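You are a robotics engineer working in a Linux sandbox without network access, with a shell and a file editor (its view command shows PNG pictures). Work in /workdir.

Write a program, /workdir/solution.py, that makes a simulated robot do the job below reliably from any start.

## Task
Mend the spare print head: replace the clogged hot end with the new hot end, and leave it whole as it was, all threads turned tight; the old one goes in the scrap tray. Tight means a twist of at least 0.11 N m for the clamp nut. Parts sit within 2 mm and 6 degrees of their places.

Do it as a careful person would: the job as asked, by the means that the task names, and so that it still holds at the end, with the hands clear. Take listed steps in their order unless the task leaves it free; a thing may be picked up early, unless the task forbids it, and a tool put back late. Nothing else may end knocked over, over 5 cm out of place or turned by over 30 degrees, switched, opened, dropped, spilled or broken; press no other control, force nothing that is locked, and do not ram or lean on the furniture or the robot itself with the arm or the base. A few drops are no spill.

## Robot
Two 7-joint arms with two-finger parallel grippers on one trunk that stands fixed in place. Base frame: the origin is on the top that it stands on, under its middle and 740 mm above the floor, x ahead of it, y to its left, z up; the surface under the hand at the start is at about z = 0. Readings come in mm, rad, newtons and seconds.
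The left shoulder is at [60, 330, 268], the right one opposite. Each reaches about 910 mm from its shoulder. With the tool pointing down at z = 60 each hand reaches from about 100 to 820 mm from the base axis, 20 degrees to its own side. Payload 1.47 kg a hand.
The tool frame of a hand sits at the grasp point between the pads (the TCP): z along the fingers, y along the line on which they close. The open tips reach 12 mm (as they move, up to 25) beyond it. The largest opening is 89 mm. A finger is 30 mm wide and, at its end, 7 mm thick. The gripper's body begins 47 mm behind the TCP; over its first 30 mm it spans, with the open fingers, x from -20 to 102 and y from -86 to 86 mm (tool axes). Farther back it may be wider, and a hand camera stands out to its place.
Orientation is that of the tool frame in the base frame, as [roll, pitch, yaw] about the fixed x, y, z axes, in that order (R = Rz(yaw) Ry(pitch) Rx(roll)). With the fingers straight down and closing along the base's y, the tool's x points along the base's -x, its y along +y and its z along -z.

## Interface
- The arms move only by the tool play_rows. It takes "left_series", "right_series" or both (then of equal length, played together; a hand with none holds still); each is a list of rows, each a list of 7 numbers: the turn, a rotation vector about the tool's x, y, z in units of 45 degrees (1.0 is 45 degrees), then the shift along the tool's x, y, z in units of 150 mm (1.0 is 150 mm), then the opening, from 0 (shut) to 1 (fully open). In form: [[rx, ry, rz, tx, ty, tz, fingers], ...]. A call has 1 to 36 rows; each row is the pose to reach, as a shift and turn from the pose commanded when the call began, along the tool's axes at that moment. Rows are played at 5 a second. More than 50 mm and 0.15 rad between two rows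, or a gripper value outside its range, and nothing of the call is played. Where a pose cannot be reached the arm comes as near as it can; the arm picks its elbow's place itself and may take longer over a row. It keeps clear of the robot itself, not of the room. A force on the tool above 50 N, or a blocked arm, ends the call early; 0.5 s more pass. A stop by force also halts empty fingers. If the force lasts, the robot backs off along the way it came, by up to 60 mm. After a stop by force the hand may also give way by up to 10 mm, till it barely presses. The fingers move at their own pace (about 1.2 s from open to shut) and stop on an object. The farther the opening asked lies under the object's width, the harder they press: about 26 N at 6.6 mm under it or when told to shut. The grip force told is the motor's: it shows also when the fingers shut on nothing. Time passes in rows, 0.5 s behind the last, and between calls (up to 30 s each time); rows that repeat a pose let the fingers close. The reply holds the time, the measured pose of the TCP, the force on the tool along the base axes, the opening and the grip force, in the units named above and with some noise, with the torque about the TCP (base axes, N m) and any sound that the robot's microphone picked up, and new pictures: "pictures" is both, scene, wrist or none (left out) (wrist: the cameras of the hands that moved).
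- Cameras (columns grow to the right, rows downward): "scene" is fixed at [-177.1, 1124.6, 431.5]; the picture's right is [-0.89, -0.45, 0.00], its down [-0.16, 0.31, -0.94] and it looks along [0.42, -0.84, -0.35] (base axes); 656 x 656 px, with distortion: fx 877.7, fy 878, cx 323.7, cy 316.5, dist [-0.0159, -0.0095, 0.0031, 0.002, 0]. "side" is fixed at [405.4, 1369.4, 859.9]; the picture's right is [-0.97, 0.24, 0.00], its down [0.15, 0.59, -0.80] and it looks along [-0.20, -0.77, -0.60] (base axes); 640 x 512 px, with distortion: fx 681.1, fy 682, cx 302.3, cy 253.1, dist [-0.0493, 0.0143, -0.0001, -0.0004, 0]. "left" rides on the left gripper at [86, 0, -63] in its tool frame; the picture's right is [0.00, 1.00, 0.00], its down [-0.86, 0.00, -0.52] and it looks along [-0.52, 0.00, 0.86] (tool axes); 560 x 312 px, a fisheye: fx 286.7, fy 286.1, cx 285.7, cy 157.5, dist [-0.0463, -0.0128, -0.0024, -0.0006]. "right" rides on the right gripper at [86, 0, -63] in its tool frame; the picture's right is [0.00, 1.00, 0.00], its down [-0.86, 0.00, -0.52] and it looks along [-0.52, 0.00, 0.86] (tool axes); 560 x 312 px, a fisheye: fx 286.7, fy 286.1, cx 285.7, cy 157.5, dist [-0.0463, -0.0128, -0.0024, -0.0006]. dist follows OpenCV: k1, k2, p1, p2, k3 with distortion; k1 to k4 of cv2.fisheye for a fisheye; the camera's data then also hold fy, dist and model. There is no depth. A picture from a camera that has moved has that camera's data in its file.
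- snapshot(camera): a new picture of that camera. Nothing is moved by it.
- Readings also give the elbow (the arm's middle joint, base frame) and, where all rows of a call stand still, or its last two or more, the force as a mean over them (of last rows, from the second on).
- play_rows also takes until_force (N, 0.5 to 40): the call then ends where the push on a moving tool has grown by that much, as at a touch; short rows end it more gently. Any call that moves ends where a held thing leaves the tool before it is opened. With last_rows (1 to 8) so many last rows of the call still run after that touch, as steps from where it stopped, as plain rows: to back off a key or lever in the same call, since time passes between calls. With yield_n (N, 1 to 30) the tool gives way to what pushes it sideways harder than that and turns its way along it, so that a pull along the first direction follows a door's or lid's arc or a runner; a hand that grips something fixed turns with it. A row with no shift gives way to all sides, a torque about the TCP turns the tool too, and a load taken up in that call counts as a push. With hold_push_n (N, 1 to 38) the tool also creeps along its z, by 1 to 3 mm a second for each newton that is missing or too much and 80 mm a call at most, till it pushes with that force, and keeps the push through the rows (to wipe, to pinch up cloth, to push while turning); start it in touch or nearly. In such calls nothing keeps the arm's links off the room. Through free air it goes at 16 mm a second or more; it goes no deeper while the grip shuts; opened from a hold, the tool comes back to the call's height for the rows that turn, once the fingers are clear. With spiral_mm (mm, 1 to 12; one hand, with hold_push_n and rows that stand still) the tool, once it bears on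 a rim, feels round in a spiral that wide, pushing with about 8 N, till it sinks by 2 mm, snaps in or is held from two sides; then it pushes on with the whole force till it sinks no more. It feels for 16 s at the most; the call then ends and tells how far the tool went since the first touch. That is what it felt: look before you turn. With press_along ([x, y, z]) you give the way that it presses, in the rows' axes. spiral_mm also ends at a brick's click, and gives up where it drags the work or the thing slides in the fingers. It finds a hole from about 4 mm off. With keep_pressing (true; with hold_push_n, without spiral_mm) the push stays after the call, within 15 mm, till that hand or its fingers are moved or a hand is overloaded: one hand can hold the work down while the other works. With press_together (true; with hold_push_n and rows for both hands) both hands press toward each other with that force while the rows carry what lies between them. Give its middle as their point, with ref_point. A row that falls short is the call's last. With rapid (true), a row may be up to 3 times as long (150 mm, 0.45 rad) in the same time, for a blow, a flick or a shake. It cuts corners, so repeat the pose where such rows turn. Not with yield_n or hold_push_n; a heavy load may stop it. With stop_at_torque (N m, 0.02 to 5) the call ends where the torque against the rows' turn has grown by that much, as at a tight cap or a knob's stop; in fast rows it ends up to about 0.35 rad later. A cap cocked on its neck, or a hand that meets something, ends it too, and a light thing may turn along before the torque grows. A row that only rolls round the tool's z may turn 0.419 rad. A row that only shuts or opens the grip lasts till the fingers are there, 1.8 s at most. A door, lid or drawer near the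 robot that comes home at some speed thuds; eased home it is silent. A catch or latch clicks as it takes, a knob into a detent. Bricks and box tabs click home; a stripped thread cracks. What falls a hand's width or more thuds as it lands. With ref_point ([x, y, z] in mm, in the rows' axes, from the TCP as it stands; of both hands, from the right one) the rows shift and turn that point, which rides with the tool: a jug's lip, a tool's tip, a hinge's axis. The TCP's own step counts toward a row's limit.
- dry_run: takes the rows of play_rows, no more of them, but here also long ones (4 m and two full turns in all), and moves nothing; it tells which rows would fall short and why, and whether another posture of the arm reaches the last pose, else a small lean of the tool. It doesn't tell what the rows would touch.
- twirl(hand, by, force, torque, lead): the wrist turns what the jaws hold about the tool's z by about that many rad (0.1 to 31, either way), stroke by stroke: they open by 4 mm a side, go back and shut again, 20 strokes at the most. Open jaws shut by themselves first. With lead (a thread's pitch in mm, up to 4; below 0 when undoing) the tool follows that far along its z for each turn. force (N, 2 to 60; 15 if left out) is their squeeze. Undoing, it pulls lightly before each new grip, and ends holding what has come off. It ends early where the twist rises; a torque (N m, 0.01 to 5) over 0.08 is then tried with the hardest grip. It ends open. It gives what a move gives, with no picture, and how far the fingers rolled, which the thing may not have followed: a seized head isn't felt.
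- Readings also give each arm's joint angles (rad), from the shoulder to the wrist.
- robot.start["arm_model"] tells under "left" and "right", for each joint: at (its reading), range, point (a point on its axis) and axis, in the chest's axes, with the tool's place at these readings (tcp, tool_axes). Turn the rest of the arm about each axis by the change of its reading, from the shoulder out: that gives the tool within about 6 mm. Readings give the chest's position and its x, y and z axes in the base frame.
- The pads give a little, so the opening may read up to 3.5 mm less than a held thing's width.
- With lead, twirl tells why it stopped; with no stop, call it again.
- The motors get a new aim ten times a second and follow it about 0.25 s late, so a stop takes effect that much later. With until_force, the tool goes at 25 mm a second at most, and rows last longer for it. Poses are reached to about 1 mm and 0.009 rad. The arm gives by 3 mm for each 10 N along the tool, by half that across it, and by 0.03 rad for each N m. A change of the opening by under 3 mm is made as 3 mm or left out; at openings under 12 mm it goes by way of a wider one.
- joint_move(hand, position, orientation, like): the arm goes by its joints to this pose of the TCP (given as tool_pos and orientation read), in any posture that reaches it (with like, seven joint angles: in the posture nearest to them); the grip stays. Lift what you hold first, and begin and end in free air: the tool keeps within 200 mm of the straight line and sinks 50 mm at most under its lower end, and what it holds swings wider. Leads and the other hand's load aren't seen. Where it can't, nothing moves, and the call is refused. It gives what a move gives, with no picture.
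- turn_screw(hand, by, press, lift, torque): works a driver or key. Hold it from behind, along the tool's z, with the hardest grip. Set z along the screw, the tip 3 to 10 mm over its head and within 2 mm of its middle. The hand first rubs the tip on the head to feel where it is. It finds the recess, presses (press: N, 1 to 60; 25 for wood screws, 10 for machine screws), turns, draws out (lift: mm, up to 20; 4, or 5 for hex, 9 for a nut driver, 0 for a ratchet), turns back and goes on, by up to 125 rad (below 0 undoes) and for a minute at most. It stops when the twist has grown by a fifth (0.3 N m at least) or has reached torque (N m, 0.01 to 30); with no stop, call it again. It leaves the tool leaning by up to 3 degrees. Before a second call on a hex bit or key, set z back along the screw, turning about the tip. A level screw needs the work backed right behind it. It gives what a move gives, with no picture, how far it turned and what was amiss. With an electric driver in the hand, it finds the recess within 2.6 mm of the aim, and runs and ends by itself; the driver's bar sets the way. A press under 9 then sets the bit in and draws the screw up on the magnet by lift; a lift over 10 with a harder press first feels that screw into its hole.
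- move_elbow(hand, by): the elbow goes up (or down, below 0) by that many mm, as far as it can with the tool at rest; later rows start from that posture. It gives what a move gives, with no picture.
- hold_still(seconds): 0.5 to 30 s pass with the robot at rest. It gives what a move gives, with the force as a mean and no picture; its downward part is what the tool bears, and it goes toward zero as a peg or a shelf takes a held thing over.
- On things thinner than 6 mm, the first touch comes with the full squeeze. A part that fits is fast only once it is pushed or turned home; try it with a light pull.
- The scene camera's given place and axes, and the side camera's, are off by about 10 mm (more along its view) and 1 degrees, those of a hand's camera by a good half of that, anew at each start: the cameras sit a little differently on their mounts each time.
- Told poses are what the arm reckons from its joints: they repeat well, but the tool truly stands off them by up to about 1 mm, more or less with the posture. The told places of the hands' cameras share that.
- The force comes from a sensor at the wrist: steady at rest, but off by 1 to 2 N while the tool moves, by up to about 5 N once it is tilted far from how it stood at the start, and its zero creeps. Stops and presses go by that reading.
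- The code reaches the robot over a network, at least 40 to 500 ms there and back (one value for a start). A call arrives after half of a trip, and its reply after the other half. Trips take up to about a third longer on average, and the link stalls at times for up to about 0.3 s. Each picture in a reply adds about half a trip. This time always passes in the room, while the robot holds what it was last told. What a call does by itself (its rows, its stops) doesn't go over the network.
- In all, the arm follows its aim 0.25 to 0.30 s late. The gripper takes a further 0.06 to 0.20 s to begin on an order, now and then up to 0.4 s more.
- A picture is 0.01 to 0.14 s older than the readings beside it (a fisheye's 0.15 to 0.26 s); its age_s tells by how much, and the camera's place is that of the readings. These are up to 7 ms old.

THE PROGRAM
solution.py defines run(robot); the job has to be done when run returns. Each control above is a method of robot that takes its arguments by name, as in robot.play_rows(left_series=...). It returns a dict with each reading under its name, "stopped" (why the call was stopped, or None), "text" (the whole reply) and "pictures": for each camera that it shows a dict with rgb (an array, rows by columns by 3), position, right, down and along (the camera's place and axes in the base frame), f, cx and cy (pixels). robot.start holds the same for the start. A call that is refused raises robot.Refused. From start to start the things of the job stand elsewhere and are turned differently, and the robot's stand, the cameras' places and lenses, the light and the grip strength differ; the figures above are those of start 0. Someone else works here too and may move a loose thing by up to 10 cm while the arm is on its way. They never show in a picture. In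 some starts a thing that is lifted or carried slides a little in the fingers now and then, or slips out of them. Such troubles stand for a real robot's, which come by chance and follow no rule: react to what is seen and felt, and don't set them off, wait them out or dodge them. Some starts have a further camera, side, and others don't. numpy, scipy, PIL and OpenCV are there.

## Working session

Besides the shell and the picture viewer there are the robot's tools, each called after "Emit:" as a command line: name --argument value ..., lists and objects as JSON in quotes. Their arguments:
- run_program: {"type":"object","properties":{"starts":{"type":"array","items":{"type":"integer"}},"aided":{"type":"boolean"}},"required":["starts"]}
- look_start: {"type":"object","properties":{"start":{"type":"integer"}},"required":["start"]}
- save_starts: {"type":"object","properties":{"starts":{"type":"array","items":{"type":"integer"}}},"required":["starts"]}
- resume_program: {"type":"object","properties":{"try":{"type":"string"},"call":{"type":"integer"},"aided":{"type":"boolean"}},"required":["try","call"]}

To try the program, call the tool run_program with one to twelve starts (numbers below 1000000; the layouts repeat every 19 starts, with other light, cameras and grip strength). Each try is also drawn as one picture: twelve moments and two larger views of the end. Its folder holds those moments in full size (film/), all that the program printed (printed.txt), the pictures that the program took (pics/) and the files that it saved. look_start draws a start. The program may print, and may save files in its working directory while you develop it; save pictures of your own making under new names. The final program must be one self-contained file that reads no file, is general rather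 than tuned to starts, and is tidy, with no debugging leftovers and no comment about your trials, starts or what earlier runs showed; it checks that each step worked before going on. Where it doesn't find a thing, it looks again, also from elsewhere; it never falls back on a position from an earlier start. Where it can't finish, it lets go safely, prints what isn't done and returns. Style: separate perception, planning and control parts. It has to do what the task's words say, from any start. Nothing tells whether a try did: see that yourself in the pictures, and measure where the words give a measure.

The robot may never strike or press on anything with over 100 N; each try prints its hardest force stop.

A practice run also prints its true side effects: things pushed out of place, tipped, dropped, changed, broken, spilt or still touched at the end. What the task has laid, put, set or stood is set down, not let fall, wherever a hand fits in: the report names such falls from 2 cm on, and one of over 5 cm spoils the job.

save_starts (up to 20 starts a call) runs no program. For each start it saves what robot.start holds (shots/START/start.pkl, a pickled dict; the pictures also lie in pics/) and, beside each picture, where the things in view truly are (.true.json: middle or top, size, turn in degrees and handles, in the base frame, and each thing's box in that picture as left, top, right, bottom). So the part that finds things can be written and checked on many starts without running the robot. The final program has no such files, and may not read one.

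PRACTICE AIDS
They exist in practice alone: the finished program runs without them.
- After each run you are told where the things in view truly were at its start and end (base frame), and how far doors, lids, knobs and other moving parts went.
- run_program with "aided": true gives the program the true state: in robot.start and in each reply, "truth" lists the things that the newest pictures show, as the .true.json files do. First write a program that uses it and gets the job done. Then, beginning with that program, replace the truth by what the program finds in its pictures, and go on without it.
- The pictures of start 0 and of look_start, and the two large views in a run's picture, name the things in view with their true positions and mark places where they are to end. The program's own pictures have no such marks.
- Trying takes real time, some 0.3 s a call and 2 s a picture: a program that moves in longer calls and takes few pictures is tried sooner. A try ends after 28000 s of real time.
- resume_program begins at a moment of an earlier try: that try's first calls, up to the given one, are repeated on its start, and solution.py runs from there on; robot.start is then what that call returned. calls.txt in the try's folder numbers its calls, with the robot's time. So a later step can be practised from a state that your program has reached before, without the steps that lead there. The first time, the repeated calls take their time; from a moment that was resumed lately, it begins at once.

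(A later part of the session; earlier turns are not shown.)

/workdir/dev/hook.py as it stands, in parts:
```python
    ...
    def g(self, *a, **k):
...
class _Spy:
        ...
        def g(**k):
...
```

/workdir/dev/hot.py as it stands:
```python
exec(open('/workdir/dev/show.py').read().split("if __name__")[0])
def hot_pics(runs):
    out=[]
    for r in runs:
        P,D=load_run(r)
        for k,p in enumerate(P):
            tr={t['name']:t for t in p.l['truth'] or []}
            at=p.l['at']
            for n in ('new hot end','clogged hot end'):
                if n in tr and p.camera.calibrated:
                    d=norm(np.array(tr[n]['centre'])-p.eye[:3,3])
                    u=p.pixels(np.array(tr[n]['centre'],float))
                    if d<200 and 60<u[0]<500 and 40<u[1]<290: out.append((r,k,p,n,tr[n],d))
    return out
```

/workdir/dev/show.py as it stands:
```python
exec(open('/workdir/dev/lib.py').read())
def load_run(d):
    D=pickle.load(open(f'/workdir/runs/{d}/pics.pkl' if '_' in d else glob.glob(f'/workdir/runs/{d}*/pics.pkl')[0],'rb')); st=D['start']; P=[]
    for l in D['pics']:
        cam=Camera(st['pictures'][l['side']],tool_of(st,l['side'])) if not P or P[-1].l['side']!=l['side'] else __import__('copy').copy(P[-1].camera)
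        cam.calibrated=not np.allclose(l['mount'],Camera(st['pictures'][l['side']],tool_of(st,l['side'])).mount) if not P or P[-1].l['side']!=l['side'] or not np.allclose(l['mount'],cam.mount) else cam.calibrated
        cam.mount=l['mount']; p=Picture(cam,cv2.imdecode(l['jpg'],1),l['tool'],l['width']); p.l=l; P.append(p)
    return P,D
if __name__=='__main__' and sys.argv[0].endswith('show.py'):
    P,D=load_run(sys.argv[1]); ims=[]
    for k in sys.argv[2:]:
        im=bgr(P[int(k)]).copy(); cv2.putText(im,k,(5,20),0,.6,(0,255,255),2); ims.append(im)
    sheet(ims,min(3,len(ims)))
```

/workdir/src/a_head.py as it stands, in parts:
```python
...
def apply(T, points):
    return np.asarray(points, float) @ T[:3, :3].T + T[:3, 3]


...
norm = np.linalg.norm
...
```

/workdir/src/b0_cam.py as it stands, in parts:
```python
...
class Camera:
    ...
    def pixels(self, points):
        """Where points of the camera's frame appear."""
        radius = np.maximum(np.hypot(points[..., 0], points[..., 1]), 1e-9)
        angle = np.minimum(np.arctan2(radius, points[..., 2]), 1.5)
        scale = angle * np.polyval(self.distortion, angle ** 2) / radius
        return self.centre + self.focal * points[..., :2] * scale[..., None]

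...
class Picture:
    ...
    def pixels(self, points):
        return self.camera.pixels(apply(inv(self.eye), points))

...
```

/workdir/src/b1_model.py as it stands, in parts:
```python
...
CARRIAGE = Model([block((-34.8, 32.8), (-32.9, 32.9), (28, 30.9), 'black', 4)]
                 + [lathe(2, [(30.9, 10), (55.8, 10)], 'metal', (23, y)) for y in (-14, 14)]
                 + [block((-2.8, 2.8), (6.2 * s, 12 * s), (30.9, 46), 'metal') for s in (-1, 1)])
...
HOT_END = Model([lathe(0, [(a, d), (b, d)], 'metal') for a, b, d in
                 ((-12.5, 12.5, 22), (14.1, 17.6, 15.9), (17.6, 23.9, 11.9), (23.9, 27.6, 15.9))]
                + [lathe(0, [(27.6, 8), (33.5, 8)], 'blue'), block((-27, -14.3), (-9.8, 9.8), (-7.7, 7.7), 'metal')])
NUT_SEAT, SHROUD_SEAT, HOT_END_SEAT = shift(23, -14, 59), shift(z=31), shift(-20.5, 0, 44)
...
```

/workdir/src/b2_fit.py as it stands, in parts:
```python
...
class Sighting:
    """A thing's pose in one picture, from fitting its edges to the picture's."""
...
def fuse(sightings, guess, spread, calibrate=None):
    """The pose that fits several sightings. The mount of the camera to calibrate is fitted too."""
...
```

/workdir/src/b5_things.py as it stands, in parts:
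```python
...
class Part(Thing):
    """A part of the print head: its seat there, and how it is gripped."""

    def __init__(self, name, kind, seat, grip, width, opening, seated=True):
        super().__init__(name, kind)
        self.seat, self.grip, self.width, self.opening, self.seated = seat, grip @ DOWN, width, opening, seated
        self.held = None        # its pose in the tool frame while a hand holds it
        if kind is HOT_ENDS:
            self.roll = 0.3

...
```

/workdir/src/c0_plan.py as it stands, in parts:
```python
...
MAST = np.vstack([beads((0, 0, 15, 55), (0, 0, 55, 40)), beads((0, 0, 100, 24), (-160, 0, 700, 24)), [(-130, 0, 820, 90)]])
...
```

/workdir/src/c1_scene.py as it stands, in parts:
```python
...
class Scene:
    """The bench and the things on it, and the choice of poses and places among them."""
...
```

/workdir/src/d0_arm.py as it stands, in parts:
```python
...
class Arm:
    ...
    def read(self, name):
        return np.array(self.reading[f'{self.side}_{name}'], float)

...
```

View /workdir/v/a.png

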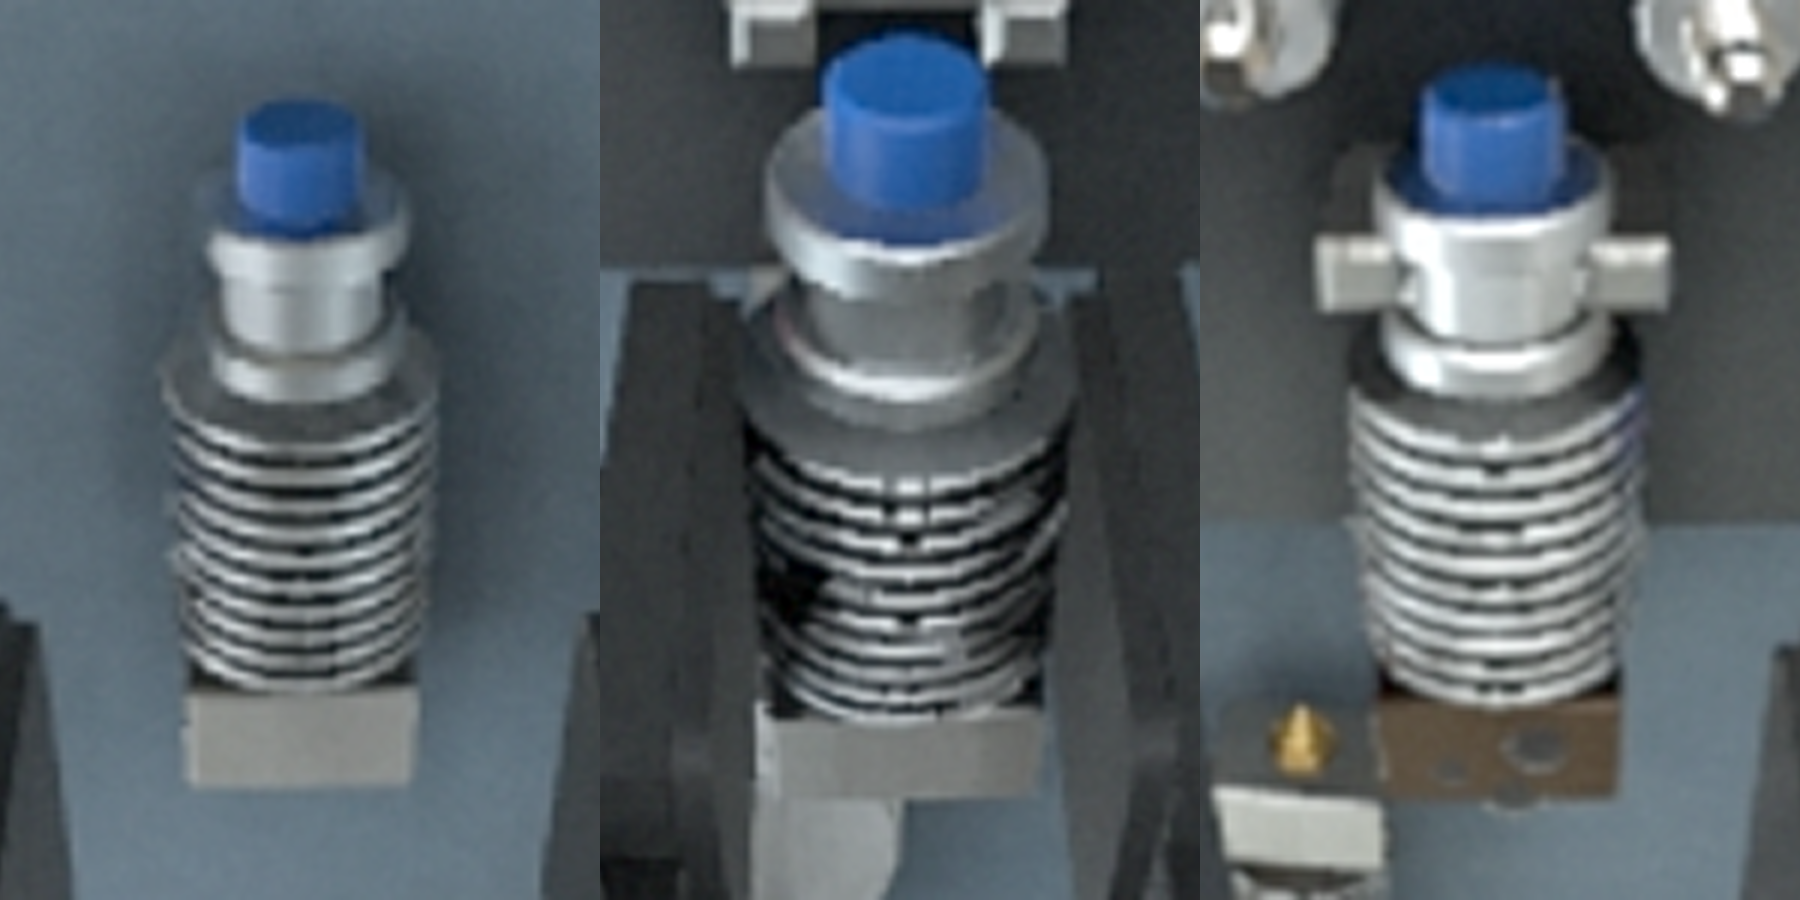

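```bash
cd /workdir && cat >> dev/hot.py <<'E'
def unwrap(p,T,r,xs,angs):
    X,A=np.meshgrid(xs,angs); pts=apply(T,np.dstack([X,r*np.sin(A),r*np.cos(A)]))
    return cv2.remap(p.rgb,p.pixels(pts).astype(np.float32),None,cv2.INTER_CUBIC)
E
python3 - <<'E'
exec(open('/workdir/dev/hot.py').read())
import matplotlib; matplotlib.use('Agg'); import matplotlib.pyplot as plt
fig,ax=plt.subplots(4,1,figsize=(16,11))
xs=np.arange(-32,38,.1)
for r,k in (('016',25),('017_start0',25),('017_start5',25),('017_start7',24),('016',32)):
    P,D=load_run(r); p=P[k]; sc=Scene(MAST); h=p.l['at']['print head']
    s=Sighting(CARRIAGE,p,h,(2,2,1,.003,.003,.02),screens=[(HOT_END,h@HOT_END_SEAT)]); h=fuse([s],h,(0.7, 0.7, 0.4, 0.001, 0.001, 0.004))
    T=h@HOT_END_SEAT
    for a,rad in zip(ax,(11,8,4.2)):
        u=unwrap(p,T,rad,xs,np.linspace(-.5,.5,21)).mean(0)
        a.plot(xs,u.mean(1) if rad>5 else u[:,2]-u[:,0]); a.set_xticks(np.arange(-32,38,2)); a.grid(True); a.set_title(str(rad))
    ys=np.arange(-8,8,.1); pts=apply(T,np.dstack([30.5+0*ys,ys,0*ys])); u=cv2.remap(p.rgb,p.pixels(pts).astype(np.float32),None,cv2.INTER_CUBIC)[0]
    ax[3].plot(ys,u[:,2]-u[:,0]); ax[3].grid(True); ax[3].set_xticks(np.arange(-8,8,.5))
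plt.tight_layout(); plt.savefig('v/a.png',dpi=90)
E
```

```text
Traceback (most recent call last):
  File "<stdin>", line 2, in <module>
ModuleNotFoundError: No module named 'matplotlib'
```

View /workdir/v/a.png

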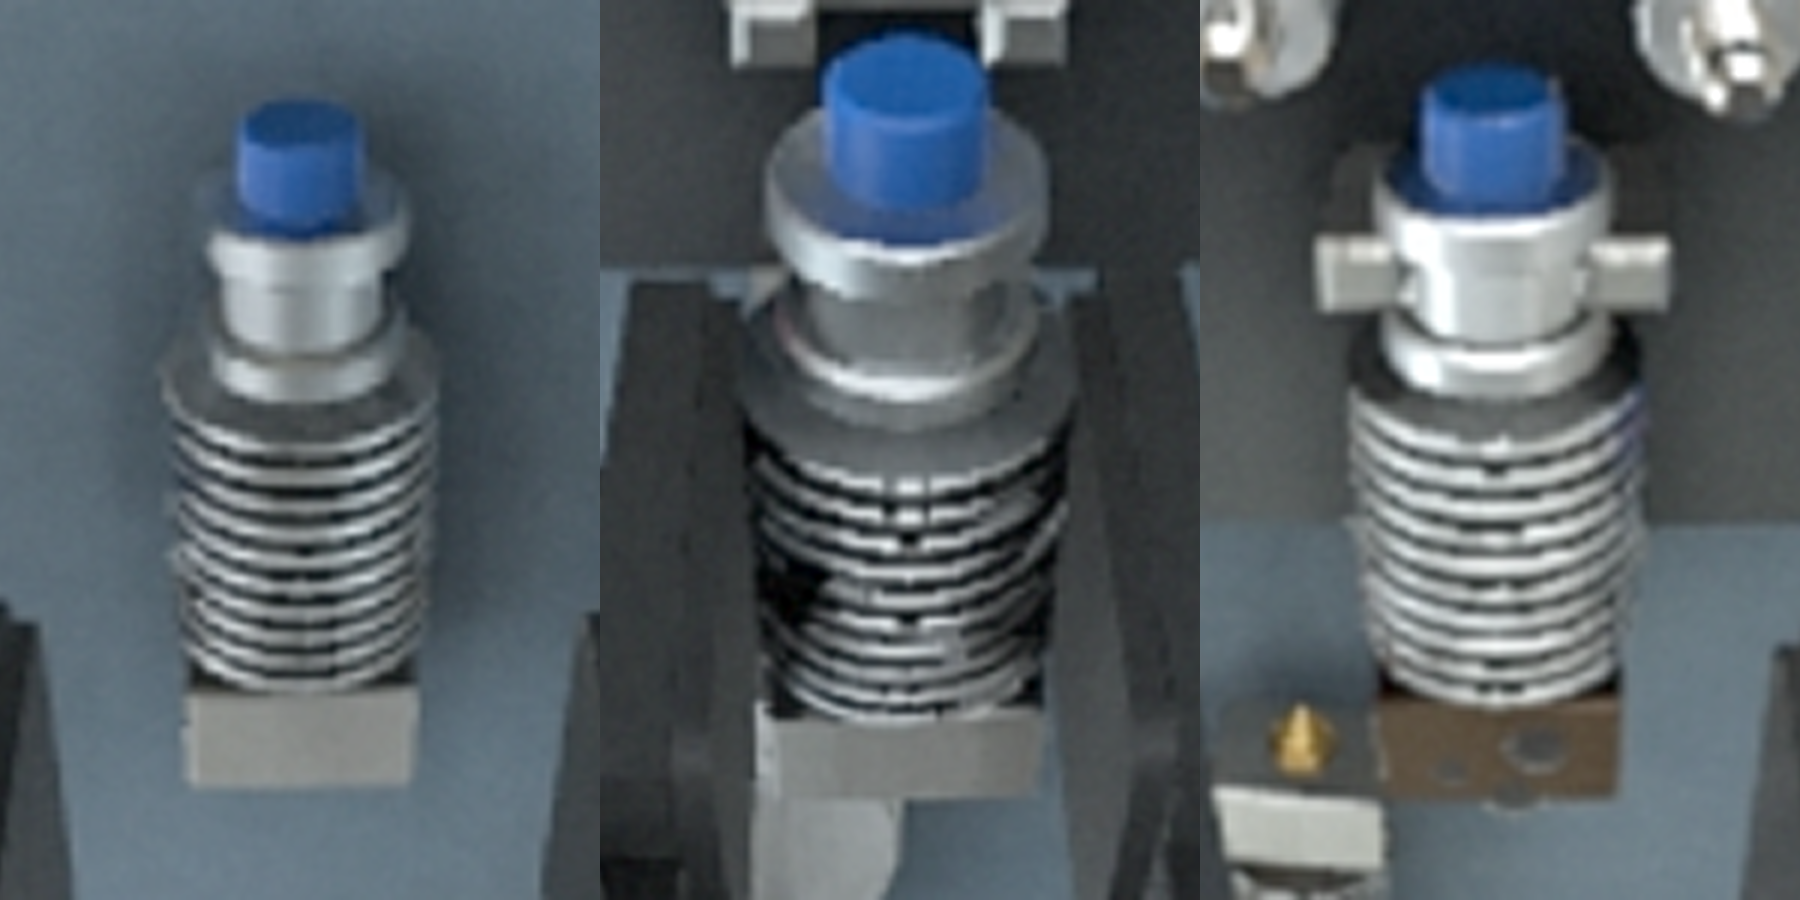

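```bash
cd /workdir && python3 - <<'E'
exec(open('/workdir/dev/hot.py').read())
from scipy.signal import find_peaks
xs=np.arange(-32,38,.05)
for r,k in (('016',25),('017_start0',25),('017_start5',25),('017_start7',24),('016',32)):
    P,D=load_run(r); p=P[k]; sc=Scene(MAST); h=p.l['at']['print head']
    s=Sighting(CARRIAGE,p,h,(2,2,1,.003,.003,.02),screens=[(HOT_END,h@HOT_END_SEAT)]); h=fuse([s],h,(0.7, 0.7, 0.4, 0.001, 0.001, 0.004))
    T=h@HOT_END_SEAT
    u=ndimage.gaussian_filter1d(unwrap(p,T,11,xs,np.linspace(-.6,.6,41)).mean((0,2)),3)
    pk=find_peaks(u,prominence=12)[0]; f=xs[pk][abs(xs[pk])<13.5]; print(r,k,'fins',f)
    u=ndimage.gaussian_filter1d(unwrap(p,T,8,xs,np.linspace(-.5,.5,41)).mean((0,2)),3); g=np.gradient(u)
    print('  r8 edges',[(round(xs[i],2),int(np.sign(g[i]))) for i in find_peaks(abs(g),height=1.2)[0] if xs[i]>13])
    pts=apply(T,np.dstack([xs,0*xs,0*xs+8])); u=cv2.remap(p.rgb,p.pixels(pts).astype(np.float32),None,cv2.INTER_CUBIC)[0]; g=norm(np.gradient(ndimage.gaussian_filter1d(u,4,axis=0),axis=0),axis=1)
    print('  block end',xs[np.where(xs<-22,g,0).argmax()],end=' ')
    ys=np.arange(-14,14,.05)
    for x,z in ((30.5,1.5),(-23,7.5)):
        pts=apply(T,np.dstack([x+0*ys,ys,0*ys+z])); u=cv2.remap(p.rgb,p.pixels(pts).astype(np.float32),None,cv2.INTER_CUBIC)[0]; g=np.gradient(ndimage.gaussian_filter1d(u[:,2]-u[:,0],4))
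        print('sides',x,ys[g.argmax()].round(2),ys[g.argmin()].round(2),end=' ')
    pts=apply(T,np.dstack([33.5+0*ys,0*ys,ys])); u=cv2.remap(p.rgb,p.pixels(pts).astype(np.float32),None,cv2.INTER_CUBIC)[0]; g=np.gradient(ndimage.gaussian_filter1d(u[:,2]-u[:,0],4)); g2=np.gradient(ndimage.gaussian_filter1d(u.mean(1),4))
    print('tip low z',ys[np.where(ys<0,g,0).argmax()].round(2),'top z',ys[np.where((ys>0)&(ys<8),g2,0).argmax()].round(2))
E
```

```text
016 25 fins [-11.5   -8.9   -6.05  -3.55  -0.95   1.85   4.4    7.1    9.7   12.3 ]
  r8 edges [(np.float64(14.35), 1), (np.float64(16.75), 1), (np.float64(18.1), -1), (np.float64(19.15), 1), (np.float64(27.05), 1), (np.float64(28.2), -1), (np.float64(35.7), -1)]
  block end -27.549999999999937 sides 30.5 -4.5 4.6 sides -23 9.65 -9.95 tip low z -3.9 top z 3.7
017_start0 25 fins [-11.8   -9.05  -6.4   -3.75  -1.05   1.5    4.2    6.7    9.55  12.2 ]
  r8 edges [(np.float64(14.15), 1), (np.float64(16.45), 1), (np.float64(16.7), 1), (np.float64(17.85), -1), (np.float64(18.9), 1), (np.float64(26.55), 1), (np.float64(28.0), -1), (np.float64(29.45), 1), (np.float64(35.35), -1)]
  block end -27.999999999999943 sides 30.5 -4.05 4.5 sides -23 9.75 -9.8 tip low z -4.1 top z 3.5
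017_start5 25 fins [-11.7   -8.95  -6.35  -3.7   -1.     1.7    4.25   6.8    9.65  12.15]
  r8 edges [(np.float64(14.15), 1), (np.float64(17.85), -1), (np.float64(19.05), 1), (np.float64(26.75), 1), (np.float64(28.05), -1), (np.float64(35.3), -1)]
  block end -28.54999999999995 sides 30.5 -4.5 4.35 sides -23 9.95 -9.9 tip low z -4.85 top z 4.0
017_start7 24 fins [-11.65  -9.15  -6.6   -3.9   -1.15   1.4    4.25   6.85   9.5   12.3 ]
  r8 edges [(np.float64(14.05), 1), (np.float64(16.6), 1), (np.float64(17.95), -1), (np.float64(26.95), 1), (np.float64(27.95), -1), (np.float64(35.8), -1)]
  block end -28.249999999999947 sides 30.5 -4.3 4.4 sides -23 9.85 -9.55 tip low z -4.2 top z 3.7
016 32 fins [-12.15  -9.05  -6.35  -3.65  -1.1    1.65   4.3    6.9    9.6   12.3 ]
  r8 edges [(np.float64(14.3), 1), (np.float64(16.8), 1), (np.float64(18.1), -1), (np.float64(19.05), 1), (np.float64(26.95), 1), (np.float64(27.85), -1), (np.float64(35.05), -1)]
  block end -26.99999999999993 sides 30.5 -4.45 4.55 sides -23 10.15 -9.85 tip low z -4.35 top z 4.3
```

```bash
cd /workdir && grep -E "travel|unfit" runs/017_start7/log.txt | tail -22 | cut -c1-60,150-260 ; grep -B3 "scrap clogged" runs/017_start7/log.txt | cut -c1-200; grep "travel" runs/017_start7/log.txt | sed 's/.*q //' | tr '\n' ' '; python3 -c "
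import pickle;D=pickle.load(open('/workdir/runs/017_start7/pics.pkl','rb'));print([p['side'][0] for p in D['pics']]);print(D['start']['arm_model']['right']['range'])"
```

```text
  travel [12] -> 5 q [-0.75, -0.85, 0.97, 1.85, 0.47, 2.3, 2
  travel [12] -> 3 q [-0.83, -0.7, 0.91, 2.04, -0.0, 1.55, 1
  travel [12] -> 4 q [-1.01, -0.49, 0.59, 2.1, -0.27, 1.49, 
 unfitness  -> 7.36 
 unfitness  -> 6.71 
 travel [96] -> 58 q [-1.33, -0.16, 0.25, 1.65, 0.04, 1.64, 
  travel [36] -> 11 q [0.18, -0.35, 1.0, 2.27, 0.33, 1.09, 1
  travel [36] -> 1 q [0.15, -0.09, 1.35, 2.3, 0.12, 0.86, 0.
  travel [36] -> 4 q [0.38, -0.31, 1.01, 2.45, 0.34, 0.89, -
  travel [36] -> 7 q [0.44, -0.28, 1.01, 2.24, 0.27, 1.07, -
  travel [36] -> 21 q [0.14, 0.56, 1.5, 2.12, -0.55, 1.3, -2
  travel [36] -> 6 q [-0.1, 0.51, 1.61, 2.25, -0.61, 1.0, -1
  travel [36] -> 18 q [-0.04, 0.62, 1.67, 2.33, -0.48, 0.92,
  travel [36] -> 33 q [-0.12, 1.41, 1.88, 2.39, -0.87, 2.01,
   travel [90] [print_head] -> 11 q [-0.04, 0.76, 1.67, 2.28
   travel [240] [] -> 12 q [-0.06, 1.3, 1.75, 2.08, -1.25, 1
  travel [[0,[(133.62 79.23 140.00 | -180.0 -0.0 -180.0),(131.17, 1.51, -0.91]
   travel [240] [] -> 28 q [0.2, 1.23, 1.62, 1.77, -1.22, 1.
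  travel [[0,[(140.12 79.23 140.00 | -180.0 -0.0 -180.0),(141.18, 1.52, -0.92]
   travel [36] [scrap_tray] !! OutOfReach('no clear way for 
   travel [240] [] -> 10 q [-0.69, 0.21, 1.74, 2.35, -0.27, 
 travel [36] -> 5 q [-0.56, 0.09, 2.19, 2.12, -0.08, 1.07, -
   #197 t375 p2 [140.4, 79.8, 63.9] yaw -180 w 22.0 F [0.0, -0.6, 0.1] Mz 0.00 q [-0.1, 1.3, 1.6, 2.3, -1.3, 1.4, -0.9]  err [0.2, 0.1, 0.4]
  #198 t378 p8 {'until': 15}[140.5, 79.7, 84.1] yaw -180 w 22.0 F [0.0, -0.2, -0.4] Mz -0.01 q [-0.1, 1.3, 1.6, 2.3, -1.3, 1.4, -0.9]  err [0.3, -0.0, 0.6]
  #199 t379 p4 [140.9, 79.7, 140.0] yaw -180 w 22.0 F [-0.2, 0.0, -0.3] Mz -0.01 q [-0.1, 1.2, 1.8, 2.3, -1.2, 1.5, -0.9]  err [0.7, -0.0, 0.0]
 scrap clogged_end !! OutOfReach('no clear way for the arm')
[0.96, 0.04, 0.01, 1.6, -0.32, 1.95, 2.48] [0.29, -0.43, 0.78, 1.91, -0.0, 2.0, 2.53] [-0.09, -0.71, 0.39, 2.31, -0.26, 1.35, 1.32]   travel [12] !! OutOfReach('no clear posture for the arm')   travel [12] !! OutOfReach('no clear posture for the arm')   travel [12] !! OutOfReach('no clear posture for the arm') [-0.86, -0.54, 1.43, 1.62, 0.06, 1.88, 2.05] [-0.75, -0.85, 0.97, 1.85, 0.47, 2.3, 2.71] [-0.83, -0.7, 0.91, 2.04, -0.0, 1.55, 1.53] [-1.01, -0.49, 0.59, 2.1, -0.27, 1.49, 1.64] [-1.33, -0.16, 0.25, 1.65, 0.04, 1.64, 2.06] [0.18, -0.35, 1.0, 2.27, 0.33, 1.09, 1.52] [0.15, -0.09, 1.35, 2.3, 0.12, 0.86, 0.9] [0.38, -0.31, 1.01, 2.45, 0.34, 0.89, -0.95] [0.44, -0.28, 1.01, 2.24, 0.27, 1.07, -2.37] [0.14, 0.56, 1.5, 2.12, -0.55, 1.3, -2.77] [-0.1, 0.51, 1.61, 2.25, -0.61, 1.0, -1.27] [-0.04, 0.62, 1.67, 2.33, -0.48, 0.92, -1.19] [-0.12, 1.41, 1.88, 2.39, -0.87, 2.01, -2.3] [-0.04, 0.76, 1.67, 2.28, -0.85, 1.14, 1.42] [-0.06, 1.3, 1.75, 2.08, -1.25, 1.59, -1.1] [-0.06, 1.22, 1.79, 2.27, -1.17, 1.51, -0.91] [0.2, 1.23, 1.62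, 1.77, -1.22, 1.55, -1.17] [-0.08, 1.24, 1.79, 2.27, -1.18, 1.52, -0.92]    travel [36] [scrap_tray] !! OutOfReach('no clear way for the arm') [-0.69, 0.21, 1.74, 2.35, -0.27, 0.85, -0.34] [-0.56, 0.09, 2.19, 2.12, -0.08, 1.07, -0.95] ['r', 'r', 'r', 'l', 'l', 'l', 'l', 'r', 'r', 'r', 'r', 'r', 'r', 'r', 'r', 'r', 'r', 'r', 'r', 'r', 'r', 'r', 'r', 'r', 'r', 'r', 'r']
[[-3.05433, 3.05433], [-2.02458, 2.05949], [-3.05433, 3.05433], [-0.05236, 3.15905], [-3.05433, 3.05433], [-1.65806, 3.10669], [-3.05433, 3.05433]]
```

View /workdir/runs/017_start7/film.png

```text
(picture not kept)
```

```bash
cd /workdir && wc src/*.py && cat src/a_head.py src/b0_cam.py src/b1_model.py src/b2_fit.py
```

```text
   96   321  2369 src/a_head.py
  106   616  5613 src/b0_cam.py
  119   886  6603 src/b1_model.py
   96   670  5343 src/b2_fit.py
   70   486  4141 src/b3_map.py
   65   456  3765 src/b4_find.py
   78   556  4330 src/b5_things.py
  288  1822 14469 src/c0_plan.py
  186  1320 10358 src/c1_scene.py
  106   506  4825 src/d0_arm.py
  414  1984 19320 src/e_job.py
 1624  9623 81136 total
"""Replace the clogged hot end of the spare print head.

Lengths are in mm, angles in rad, poses are 4 x 4 matrices in the base frame.
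PERCEPTION finds the things in the hand cameras' pictures, PLANNING chooses
postures, routes and places, CONTROL moves the arms and does the job.
"""
import functools
import itertools

import cv2
import numpy as np
from scipy import ndimage
from scipy.sparse import csgraph, csr_matrix
from scipy.spatial import ConvexHull, cKDTree
from scipy.spatial.transform import Rotation


class Trouble(Exception):
    """A step could not be done."""


class OutOfReach(Trouble):
    """The arm has no clear posture or way for what is wanted."""


class Slipped(Trouble):
    """A held part has left the fingers."""


# =============================================================================
# GEOMETRY
# =============================================================================

def rot(axis, angle):
    """Rotation matrices about the x (0), y (1) or z (2) axis."""
    angle = np.asarray(angle, float)
    R = np.zeros(angle.shape + (3, 3))
    j, k = (axis + 1) % 3, (axis + 2) % 3
    R[..., axis, axis] = 1
    R[..., j, j] = R[..., k, k] = np.cos(angle)
    R[..., k, j] = np.sin(angle)
    R[..., j, k] = -np.sin(angle)
    return R


def pose(position=(0, 0, 0), R=np.eye(3)):
    T = np.zeros(np.broadcast_shapes(np.shape(position)[:-1], R.shape[:-2]) + (4, 4))
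    T[..., :3, :3], T[..., :3, 3], T[..., 3, 3] = R, position, 1
    return T


def shift(x=0.0, y=0.0, z=0.0):
    return pose((x, y, z))


def turn(angle, axis=2):
    return pose(R=rot(axis, angle))


def flat(x, y, z, yaw):
    return pose((x, y, z), rot(2, yaw))


def twist(v):
    """The pose of a shift v[:3] and a rotation vector v[3:]."""
    return pose(v[:3], Rotation.from_rotvec(v[3:]).as_matrix())


def untwist(T):
    return np.r_[T[:3, 3], Rotation.from_matrix(T[:3, :3]).as_rotvec()]


def apply(T, points):
    return np.asarray(points, float) @ T[:3, :3].T + T[:3, 3]


def rotate(R, v):
    return np.einsum('...ij,...j->...i', R, v)


def transposed(R):
    return np.swapaxes(R, -1, -2)


def yaw_of(T):
    return np.arctan2(T[1, 0], T[0, 0])


def wrap(angle):
    return (angle + np.pi) % (2 * np.pi) - np.pi


inv = np.linalg.inv
norm = np.linalg.norm
DOWN = turn(np.pi, 0)       # a tool that points down, its camera on the +x side


# =============================================================================
# PERCEPTION
# =============================================================================

class Camera:
    """A hand camera: its fisheye lens and its mount on the tool, which is calibrated on the print head."""
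    MOUNT_ERROR = np.array([8, 8, 8, 0.012, 0.012, 0.012])

    def __init__(self, data, tool):
        self.focal = np.array([data['f'], data['fy']])
        self.centre = np.array([data['cx'], data['cy']])
        self.distortion = np.r_[1, data['dist']][::-1]
        axes = Rotation.from_matrix(np.array([data['right'], data['down'], data['along']]).T).as_matrix()
        self.mount = inv(tool) @ pose(data['position'], axes)
        self.calibrated = False
        rows, columns = np.indices(np.shape(data['rgb'])[:2])
        self.field = self.rays(np.dstack([columns, rows])).astype(np.float32)

    def pixels(self, points):
        """Where points of the camera's frame appear."""
        radius = np.maximum(np.hypot(points[..., 0], points[..., 1]), 1e-9)
        angle = np.minimum(np.arctan2(radius, points[..., 2]), 1.5)
        scale = angle * np.polyval(self.distortion, angle ** 2) / radius
        return self.centre + self.focal * points[..., :2] * scale[..., None]

    def rays(self, pixels):
        plane = (pixels - self.centre) / self.focal
        radius = np.maximum(norm(plane, axis=-1, keepdims=True), 1e-9)
        angle = radius
        for _ in range(10):
            angle = np.minimum(radius / np.polyval(self.distortion, angle ** 2), 1.5)
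        return np.concatenate([plane / radius * np.sin(angle), np.cos(angle)], -1)


class Picture:
    """A hand camera's picture, with the tool's pose and the opening when it was taken."""

    def __init__(self, camera, rgb, tool, opening):
        self.camera, self.tool, self.opening = camera, tool, opening
        self.rgb = np.asarray(rgb, np.float32)

    @property
    def eye(self):
        return self.tool @ self.camera.mount

    def pixels(self, points):
        return self.camera.pixels(apply(inv(self.eye), points))

    def on_level(self, pixels, height):
        """Where the rays of these pixels meet a level plane."""
        rays = self.camera.rays(np.asarray(pixels, float)) @ self.eye[:3, :3].T
        return self.eye[:3, 3] + rays * (height - self.eye[2, 3]) / np.minimum(rays[..., 2:], -0.05)

    def sample(self, layer, points):
        """A layer's values where an array of points (rows, columns, 3) appears; 0 outside the picture."""
        return cv2.remap(layer.astype(np.float32), self.pixels(points).astype(np.float32), None, cv2.INTER_LINEAR)

    def open_view(self):
        """The pixels that show the room: not the dark corners, nor the fingers."""
        mask = (self.camera.field[..., 2] > 0.55).astype(np.uint8)
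        for solid in fingers(round(self.opening), 4).solids:
            corners = self.camera.pixels(apply(inv(self.camera.mount), solid.corners))
            cv2.fillConvexPoly(mask, cv2.convexHull(corners.round().astype(np.int32)), 0)
        return mask > 0

    def bench(self):
        """The pixels of bare bench top: smooth regions with the colour of the bluest large one."""
        level = np.log(cv2.GaussianBlur(self.rgb, (0, 0), 1.3) + 8)
        slope = np.hypot(cv2.Sobel(level, cv2.CV_32F, 1, 0), cv2.Sobel(level, cv2.CV_32F, 0, 1)).max(2) / 8
        smooth = self.open_view & (slope < max(0.028, 3.2 * np.percentile(slope[self.open_view], 25)))
        labels, _ = ndimage.label(ndimage.binary_opening(smooth, iterations=2))
        area = np.bincount(labels.ravel())
        red, green, blue = (np.bincount(labels.ravel(), level[..., c].ravel()) / area for c in range(3))
        area[0] = 0
        blueness, greenness, light = blue - red, 2 * green - red - blue, (red + green + blue) / 3
        large = np.flatnonzero((area > 3000) & (light > np.log(25)) & (light < np.log(190)) & (abs(blueness - 0.3) < 0.3))
        if not len(large):
            return np.zeros(labels.shape, bool)
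        best = large[blueness[large].argmax()]
        alike = ((area > 120) & (abs(blueness - blueness[best]) < 0.135) & (abs(greenness - greenness[best]) < 0.08)
                 & (abs(light - light[best]) < 0.9) & (light < np.log(205)))
        return alike[labels]

    def paints(self):
        """How much each pixel looks like each paint, from -1 to 1, judged against the bench nearby."""
        level = np.log(cv2.GaussianBlur(self.rgb, (0, 0), 0.8) + 8)
        weight = self.bench.astype(np.float32)[..., None]
        usual = np.median(level[self.bench], axis=0) if self.bench.any() else np.log([72, 88, 98])
        nearby = cv2.GaussianBlur(np.dstack([level * weight, weight])[::4, ::4], (0, 0), 5)
        nearby = (nearby[..., :3] + 0.01 * usual) / (nearby[..., 3:] + 0.01)
        red, green, blue = np.moveaxis(level - cv2.resize(nearby, level.shape[1::-1]), -1, 0)
        warm, light = red - blue, (red + green + blue) / 3
        paints = {
            'blue': (-warm - 0.4) / 0.2,
            'red': (red - green - 0.55 - 1.5 * np.maximum(green - blue - 0.2, 0)) / 0.2,
            'black': np.minimum((-light - 0.45) / 0.25, (0.6 - abs(warm - 0.2)) / 0.2),
            'metal': np.minimum.reduce([(warm - 0.11) / 0.07, (0.9 - warm) / 0.2, (light + 0.5) / 0.2,
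                                        (red - green + 0.05) / 0.05]),
        }
        return {name: (np.clip(layer, -1, 1) * self.open_view).astype(np.float32) for name, layer in paints.items()}


class Solid:
    """A convex piece of a thing, in one paint."""

    def __init__(self, corners, paint):
        self.corners, self.paint = np.array(corners, float), paint
        hull = ConvexHull(self.corners)
        self.planes = np.unique(hull.equations.round(5), axis=0)
        self.edges = []         # point, direction and the normals of the two faces that meet there
        for face, neighbours in enumerate(hull.neighbors):
            for k, other in enumerate(neighbours):
                normals = hull.equations[[face, other], :3]
                if other > face and normals[0] @ normals[1] < 0.9999:
                    a, b = self.corners[np.delete(hull.simplices[face], k)]
                    count = int(np.clip(round(norm(b - a) / 1.6), 1, 50))
                    self.edges += [(a + (b - a) * (i + 0.5) / count, (b - a) / norm(b - a), *normals)
                                   for i in range(count)]

    def depth(self, points):
        return -(points @ self.planes[:, :3].T + self.planes[:, 3]).max(-1)


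def block(x, y, z, paint, radius=0):
    """A box between these bounds; its upright edges may be rounded."""
    arc = np.linspace(0, np.pi / 2, 4 if radius else 1)
    return Solid([(x[i] + (2 * i - 1) * radius * (np.cos(a) - 1), y[j] + (2 * j - 1) * radius * (np.sin(a) - 1), h)
                  for i in (0, 1) for j in (0, 1) for a in arc for h in z], paint)


def lathe(axis, profile, paint, centre=(0, 0), sides=24):
    """A turned piece about the x (0) or z (2) axis; the profile lists (place, diameter)."""
    angles = (np.arange(sides) + 0.5) * 2 * np.pi / sides
    rings = [(centre[0] + d / 2 * np.cos(a), centre[1] + d / 2 * np.sin(a), at) for at, d in profile for a in angles]
    return Solid(np.roll(rings, 1 if axis == 0 else 0, axis=1), paint)


class Model:
    """A thing's shape as convex pieces, with points along its edges."""

    def __init__(self, solids):
        self.solids = solids
        self.corners = np.vstack([solid.corners for solid in solids])
        edges, paints = [], []
        for solid in solids:
            own = np.array(solid.edges)
            for other in solids:
                if other is not solid:
                    own = own[other.depth(own[:, 0]) < (-0.05 if other.paint == solid.paint else 0.05)]
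            edges.append(own)
            paints += [solid.paint] * len(own)
        self.edges, self.edge_paints = np.vstack(edges), np.array(paints)

    def hides(self, eye, points):
        """Which points lie behind the thing, seen from eye."""
        rays = points - eye
        millimetre = 1 / norm(rays, axis=-1)
        hidden = np.zeros(len(points), bool)
        for solid in self.solids:
            slope = rays @ solid.planes[:, :3].T + 1e-9
            cut = -(solid.planes[:, :3] @ eye + solid.planes[:, 3]) / slope
            enter, leave = np.where(slope < 0, cut, 0).max(1), np.where(slope > 0, cut, np.inf).min(1)
            hidden |= enter + 0.25 * millimetre < np.minimum(leave, 1 - 0.5 * millimetre)
        return hidden

    def draw(self, picture, at):
        """The thing as a picture would show it: the corner of a window, and each paint's pixels in it."""
        outlines = [picture.pixels(apply(at, solid.corners)) for solid in self.solids]
        corner = np.vstack(outlines).min(0).astype(int) - 6
        canvas = np.zeros((np.vstack(outlines).max(0).astype(int) + 8 - corner)[::-1], np.uint8)
        paints = sorted({solid.paint for solid in self.solids})
        tops = [apply(at, solid.corners)[:, 2].max() for solid in self.solids]
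        for i in np.argsort(tops):
            outline = cv2.convexHull(((outlines[i] - corner) * 16).astype(np.int32))
            cv2.fillConvexPoly(canvas, outline, 1 + paints.index(self.solids[i].paint), shift=4)
        return corner, {paint: canvas == 1 + k for k, paint in enumerate(paints)}

    def visible_edges(self, eye):
        """Indices of the edge points on outlines and sharp creases that eye can see."""
        facing = np.einsum('nfi,ni->nf', self.edges[:, 2:], eye - self.edges[:, 0]) > 0
        sharp = (self.edges[:, 2] * self.edges[:, 3]).sum(-1) < 0.5
        drawn = np.flatnonzero((facing[:, 0] != facing[:, 1]) | (facing[:, 0] & sharp))
        return drawn[~self.hides(eye, self.edges[drawn, 0])]


@functools.cache
def fingers(opening, slack):
    """The two fingers and their knuckles in the tool frame."""
    tip, half = tip_reach(opening), opening / 2
    return Model([block((-15 - slack, 15 + slack), (side * (half - slack), side * (half + thick + slack)),
                        (-70, end + slack), 'black')
                  for side in (1, -1) for thick, end in ((7, tip), (15, tip - 10), (32, tip - 40))])


def joined(*placed):
    """One model from models at their poses."""
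    return Model([Solid(apply(at, solid.corners), solid.paint) for model, at in placed for solid in model.solids])


# The head's frame lies on the bench under the fork, with x toward the two posts.
CARRIAGE = Model([block((-34.8, 32.8), (-32.9, 32.9), (28, 30.9), 'black', 4)]
                 + [lathe(2, [(30.9, 10), (55.8, 10)], 'metal', (23, y)) for y in (-14, 14)]
                 + [block((-2.8, 2.8), (6.2 * s, 12 * s), (30.9, 46), 'metal') for s in (-1, 1)])
NUT = Model([lathe(2, [(0, 10.2), (13.2, 10.2)], 'red'), lathe(2, [(13.2, 20.8), (22, 20.8)], 'red'),
             lathe(2, [(22, 5.4), (22.1, 5.4)], 'hole')])
SHROUD = Model([block((-35, 31.1), (-22, 22), (24.9, 28), 'blue'), block((-34, 6), (-20, 20), (28, 37.4), 'black', 3),
                lathe(2, [(37.4, 14.3), (37.6, 14.3)], 'metal', (-14, 0))]
               + [block((-35, 8.2), (20 * s, 22 * s), (0.5, 24.9), 'blue') for s in (-1, 1)]
               + [lathe(2, [(28, 6), (28.1, 6)], 'hole', (23, y)) for y in (-14, 14)])
HOT_END = Model([lathe(0, [(a, d), (b, d)], 'metal') for a, b, d in
                 ((-12.5, 12.5, 22), (14.1, 17.6, 15.9), (17.6, 23.9, 11.9), (23.9, 27.6, 15.9))]
                + [lathe(0, [(27.6, 8), (33.5, 8)], 'blue'), block((-27, -14.3), (-9.8, 9.8), (-7.7, 7.7), 'metal')])
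NUT_SEAT, SHROUD_SEAT, HOT_END_SEAT = shift(23, -14, 59), shift(z=31), shift(-20.5, 0, 44)
HEAD = joined((CARRIAGE, shift()), (HOT_END, HOT_END_SEAT), (SHROUD, SHROUD_SEAT), (NUT, NUT_SEAT))
TRAY = Model([block((-65, 65), (-50, 50), (0, 25), 'red', 8)])
# A leaflet's frame lies at the middle of its foot, with x toward its back.
LEAN = turn(np.radians(30), 1)
LEAFLET = Model([Solid(apply(LEAN, block((0, 1), (-210, 210), (0, 306), '').corners), 'metal'),
                 block((0, 190), (-210, 210), (0, 1), 'metal')])


def blurred(information, spread):
    """What is left of the information about a pose when a further error comes on top."""
    return information @ inv(np.eye(6) + np.diag(np.square(spread)) @ information)


class Sighting:
    """A thing's pose in one picture, from fitting its edges to the picture's."""
    FLOOR = (0.15, 0.15, 0.15, 0.003, 0.003, 0.002)     # what no fit does better than

    def __init__(self, model, picture, guess, spread, reaches=(5, 3.5, 2.5, 2, 1.5), screens=()):
        self.model, self.picture = model, picture
        self.seen = expected = inv(picture.eye) @ guess         # the pose in the camera's frame
        self.screens = [(fingers(round(picture.opening), 0), picture.tool), *screens]
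        prior = np.diag(np.asarray(spread, float) ** -2.0)
        self.information, self.support = np.zeros((6, 6)), 0.0
        for reach in reaches:
            points, normals, targets, weights = self.match(reach)
            if len(points) < 15:
                return
            for _ in range(4):
                gaps = ((self.project(points) - targets) * normals).sum(-1)
                moved = [((self.project(apply(twist(step), points)) - targets) * normals).sum(-1) for step in 1e-4 * np.eye(6)]
                J = (np.array(moved) - gaps) / 1e-4
                trust = weights / (1 + (gaps / (0.3 * reach)) ** 2) ** 2
                self.information = (J * trust) @ J.T
                pull = (J * trust) @ gaps + prior @ untwist(inv(expected) @ self.seen)
                self.seen = self.seen @ twist(-np.linalg.solve(self.information + prior, pull))
        self.support = float(np.mean(weights * (abs(gaps) < 0.8)))      # the share of edges that the picture bears out
        self.information = blurred(self.information, self.FLOOR)

    @property
    def pose(self):
        return self.picture.eye @ self.seen

    def project(self, points):
        return self.picture.camera.pixels(apply(self.seen, points))

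    def match(self, reach):
        """For each visible edge point: its normal in the picture, and the best edge within reach along it."""
        picture, placed = self.picture, self.pose
        shown = self.model.visible_edges(inv(self.seen)[:3, 3])
        for screen, at in self.screens:
            shown = shown[~screen.hides(apply(inv(at), picture.eye[:3, 3]), apply(inv(at) @ placed, self.model.edges[shown, 0]))]
        pixels = self.project(self.model.edges[shown, 0])
        inside = ((pixels > 6) & (pixels < np.array(picture.rgb.shape[1::-1]) - 7)).all(-1)
        shown, pixels = shown[inside], pixels[inside]
        points, directions, first, second = np.moveaxis(self.model.edges[shown], 1, 0)
        if not len(points):
            return points, pixels, pixels, np.zeros(0)
        along = self.project(points + 0.1 * directions) - pixels
        spacing = norm(along, axis=-1) / 0.1
        along /= 0.1 * spacing[:, None]
        normals = along[:, ::-1] * (1, -1)
        normals *= np.sign(((self.project(points + 0.1 * (first + second)) - pixels) * normals).sum(-1))[:, None]

        offsets = np.arange(-reach - 1, reach + 1.1, 0.5)
        grid = (pixels[:, None] + offsets[:, None] * normals[:, None]).astype(np.float32)
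        profile = np.mean([cv2.remap(picture.rgb, grid + np.float32(k * along[:, None]), None, cv2.INTER_CUBIC)
                           for k in (-1.2, 0, 1.2)], axis=0)
        change = (profile[:, :-2] - profile[:, 2:]) / (profile.mean((1, 2))[:, None, None] + 25)
        strength = norm(change, axis=-1)
        for paint, colour in (('blue', (-1.6, 0, 1)), ('red', (1, -1, -0.3))):
            own = self.model.edge_paints[shown] == paint
            strength[own] *= np.clip(0.35 + (change[own] @ colour) / (strength[own] + 1e-6), 0.35, 1.3)
        offsets = offsets[1:-1]
        peaks = (strength[:, 1:-1] >= strength[:, :-2]) & (strength[:, 1:-1] > strength[:, 2:])
        best = 1 + (peaks * np.sqrt(strength[:, 1:-1]) * np.exp(-0.5 * (offsets[1:-1] / reach) ** 2)).argmax(1)
        a, b, c = (strength[np.arange(len(best)), best + k] for k in (-1, 0, 1))
        found = offsets[best] + 0.25 * np.clip((a - c) / np.minimum(a - 2 * b + c, -1e-6), -1, 1)
        weights = peaks.any(1) * np.clip((b - 0.06) / 0.12, 0, 1)
        return points, normals, pixels + found[:, None] * normals, weights


def fuse(sightings, guess, spread, calibrate=None):
    """The pose that fits several sightings. The mount of the camera to calibrate is fitted too."""
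    prior = np.r_[spread, Camera.MOUNT_ERROR if calibrate else np.full(6, 1e-6)] ** -2.0

    def misfit(s, v):
        return untwist(inv(s.picture.eye @ twist(v[6:]) @ s.seen) @ guess @ twist(v[:6]))

    v = np.zeros(12)
    for step in range(6):
        H, pull = np.diag(prior), prior * v
        for s in sightings:
            gap = misfit(s, v)
            J = np.array([misfit(s, v + d) - gap for d in 1e-4 * np.eye(12)]) / 1e-4
            sure = s.information if calibrate or s.picture.camera.calibrated else blurred(s.information, Camera.MOUNT_ERROR)
            trust = 1 / (1 + gap @ sure @ gap / 40) if step > 1 else 1
            H += trust * J @ sure @ J.T
            pull += trust * J @ sure @ gap
        v -= np.linalg.solve(H, pull)
    if calibrate:
        calibrate.mount = calibrate.mount @ twist(v[6:])
    return guess @ twist(v[:6])
```

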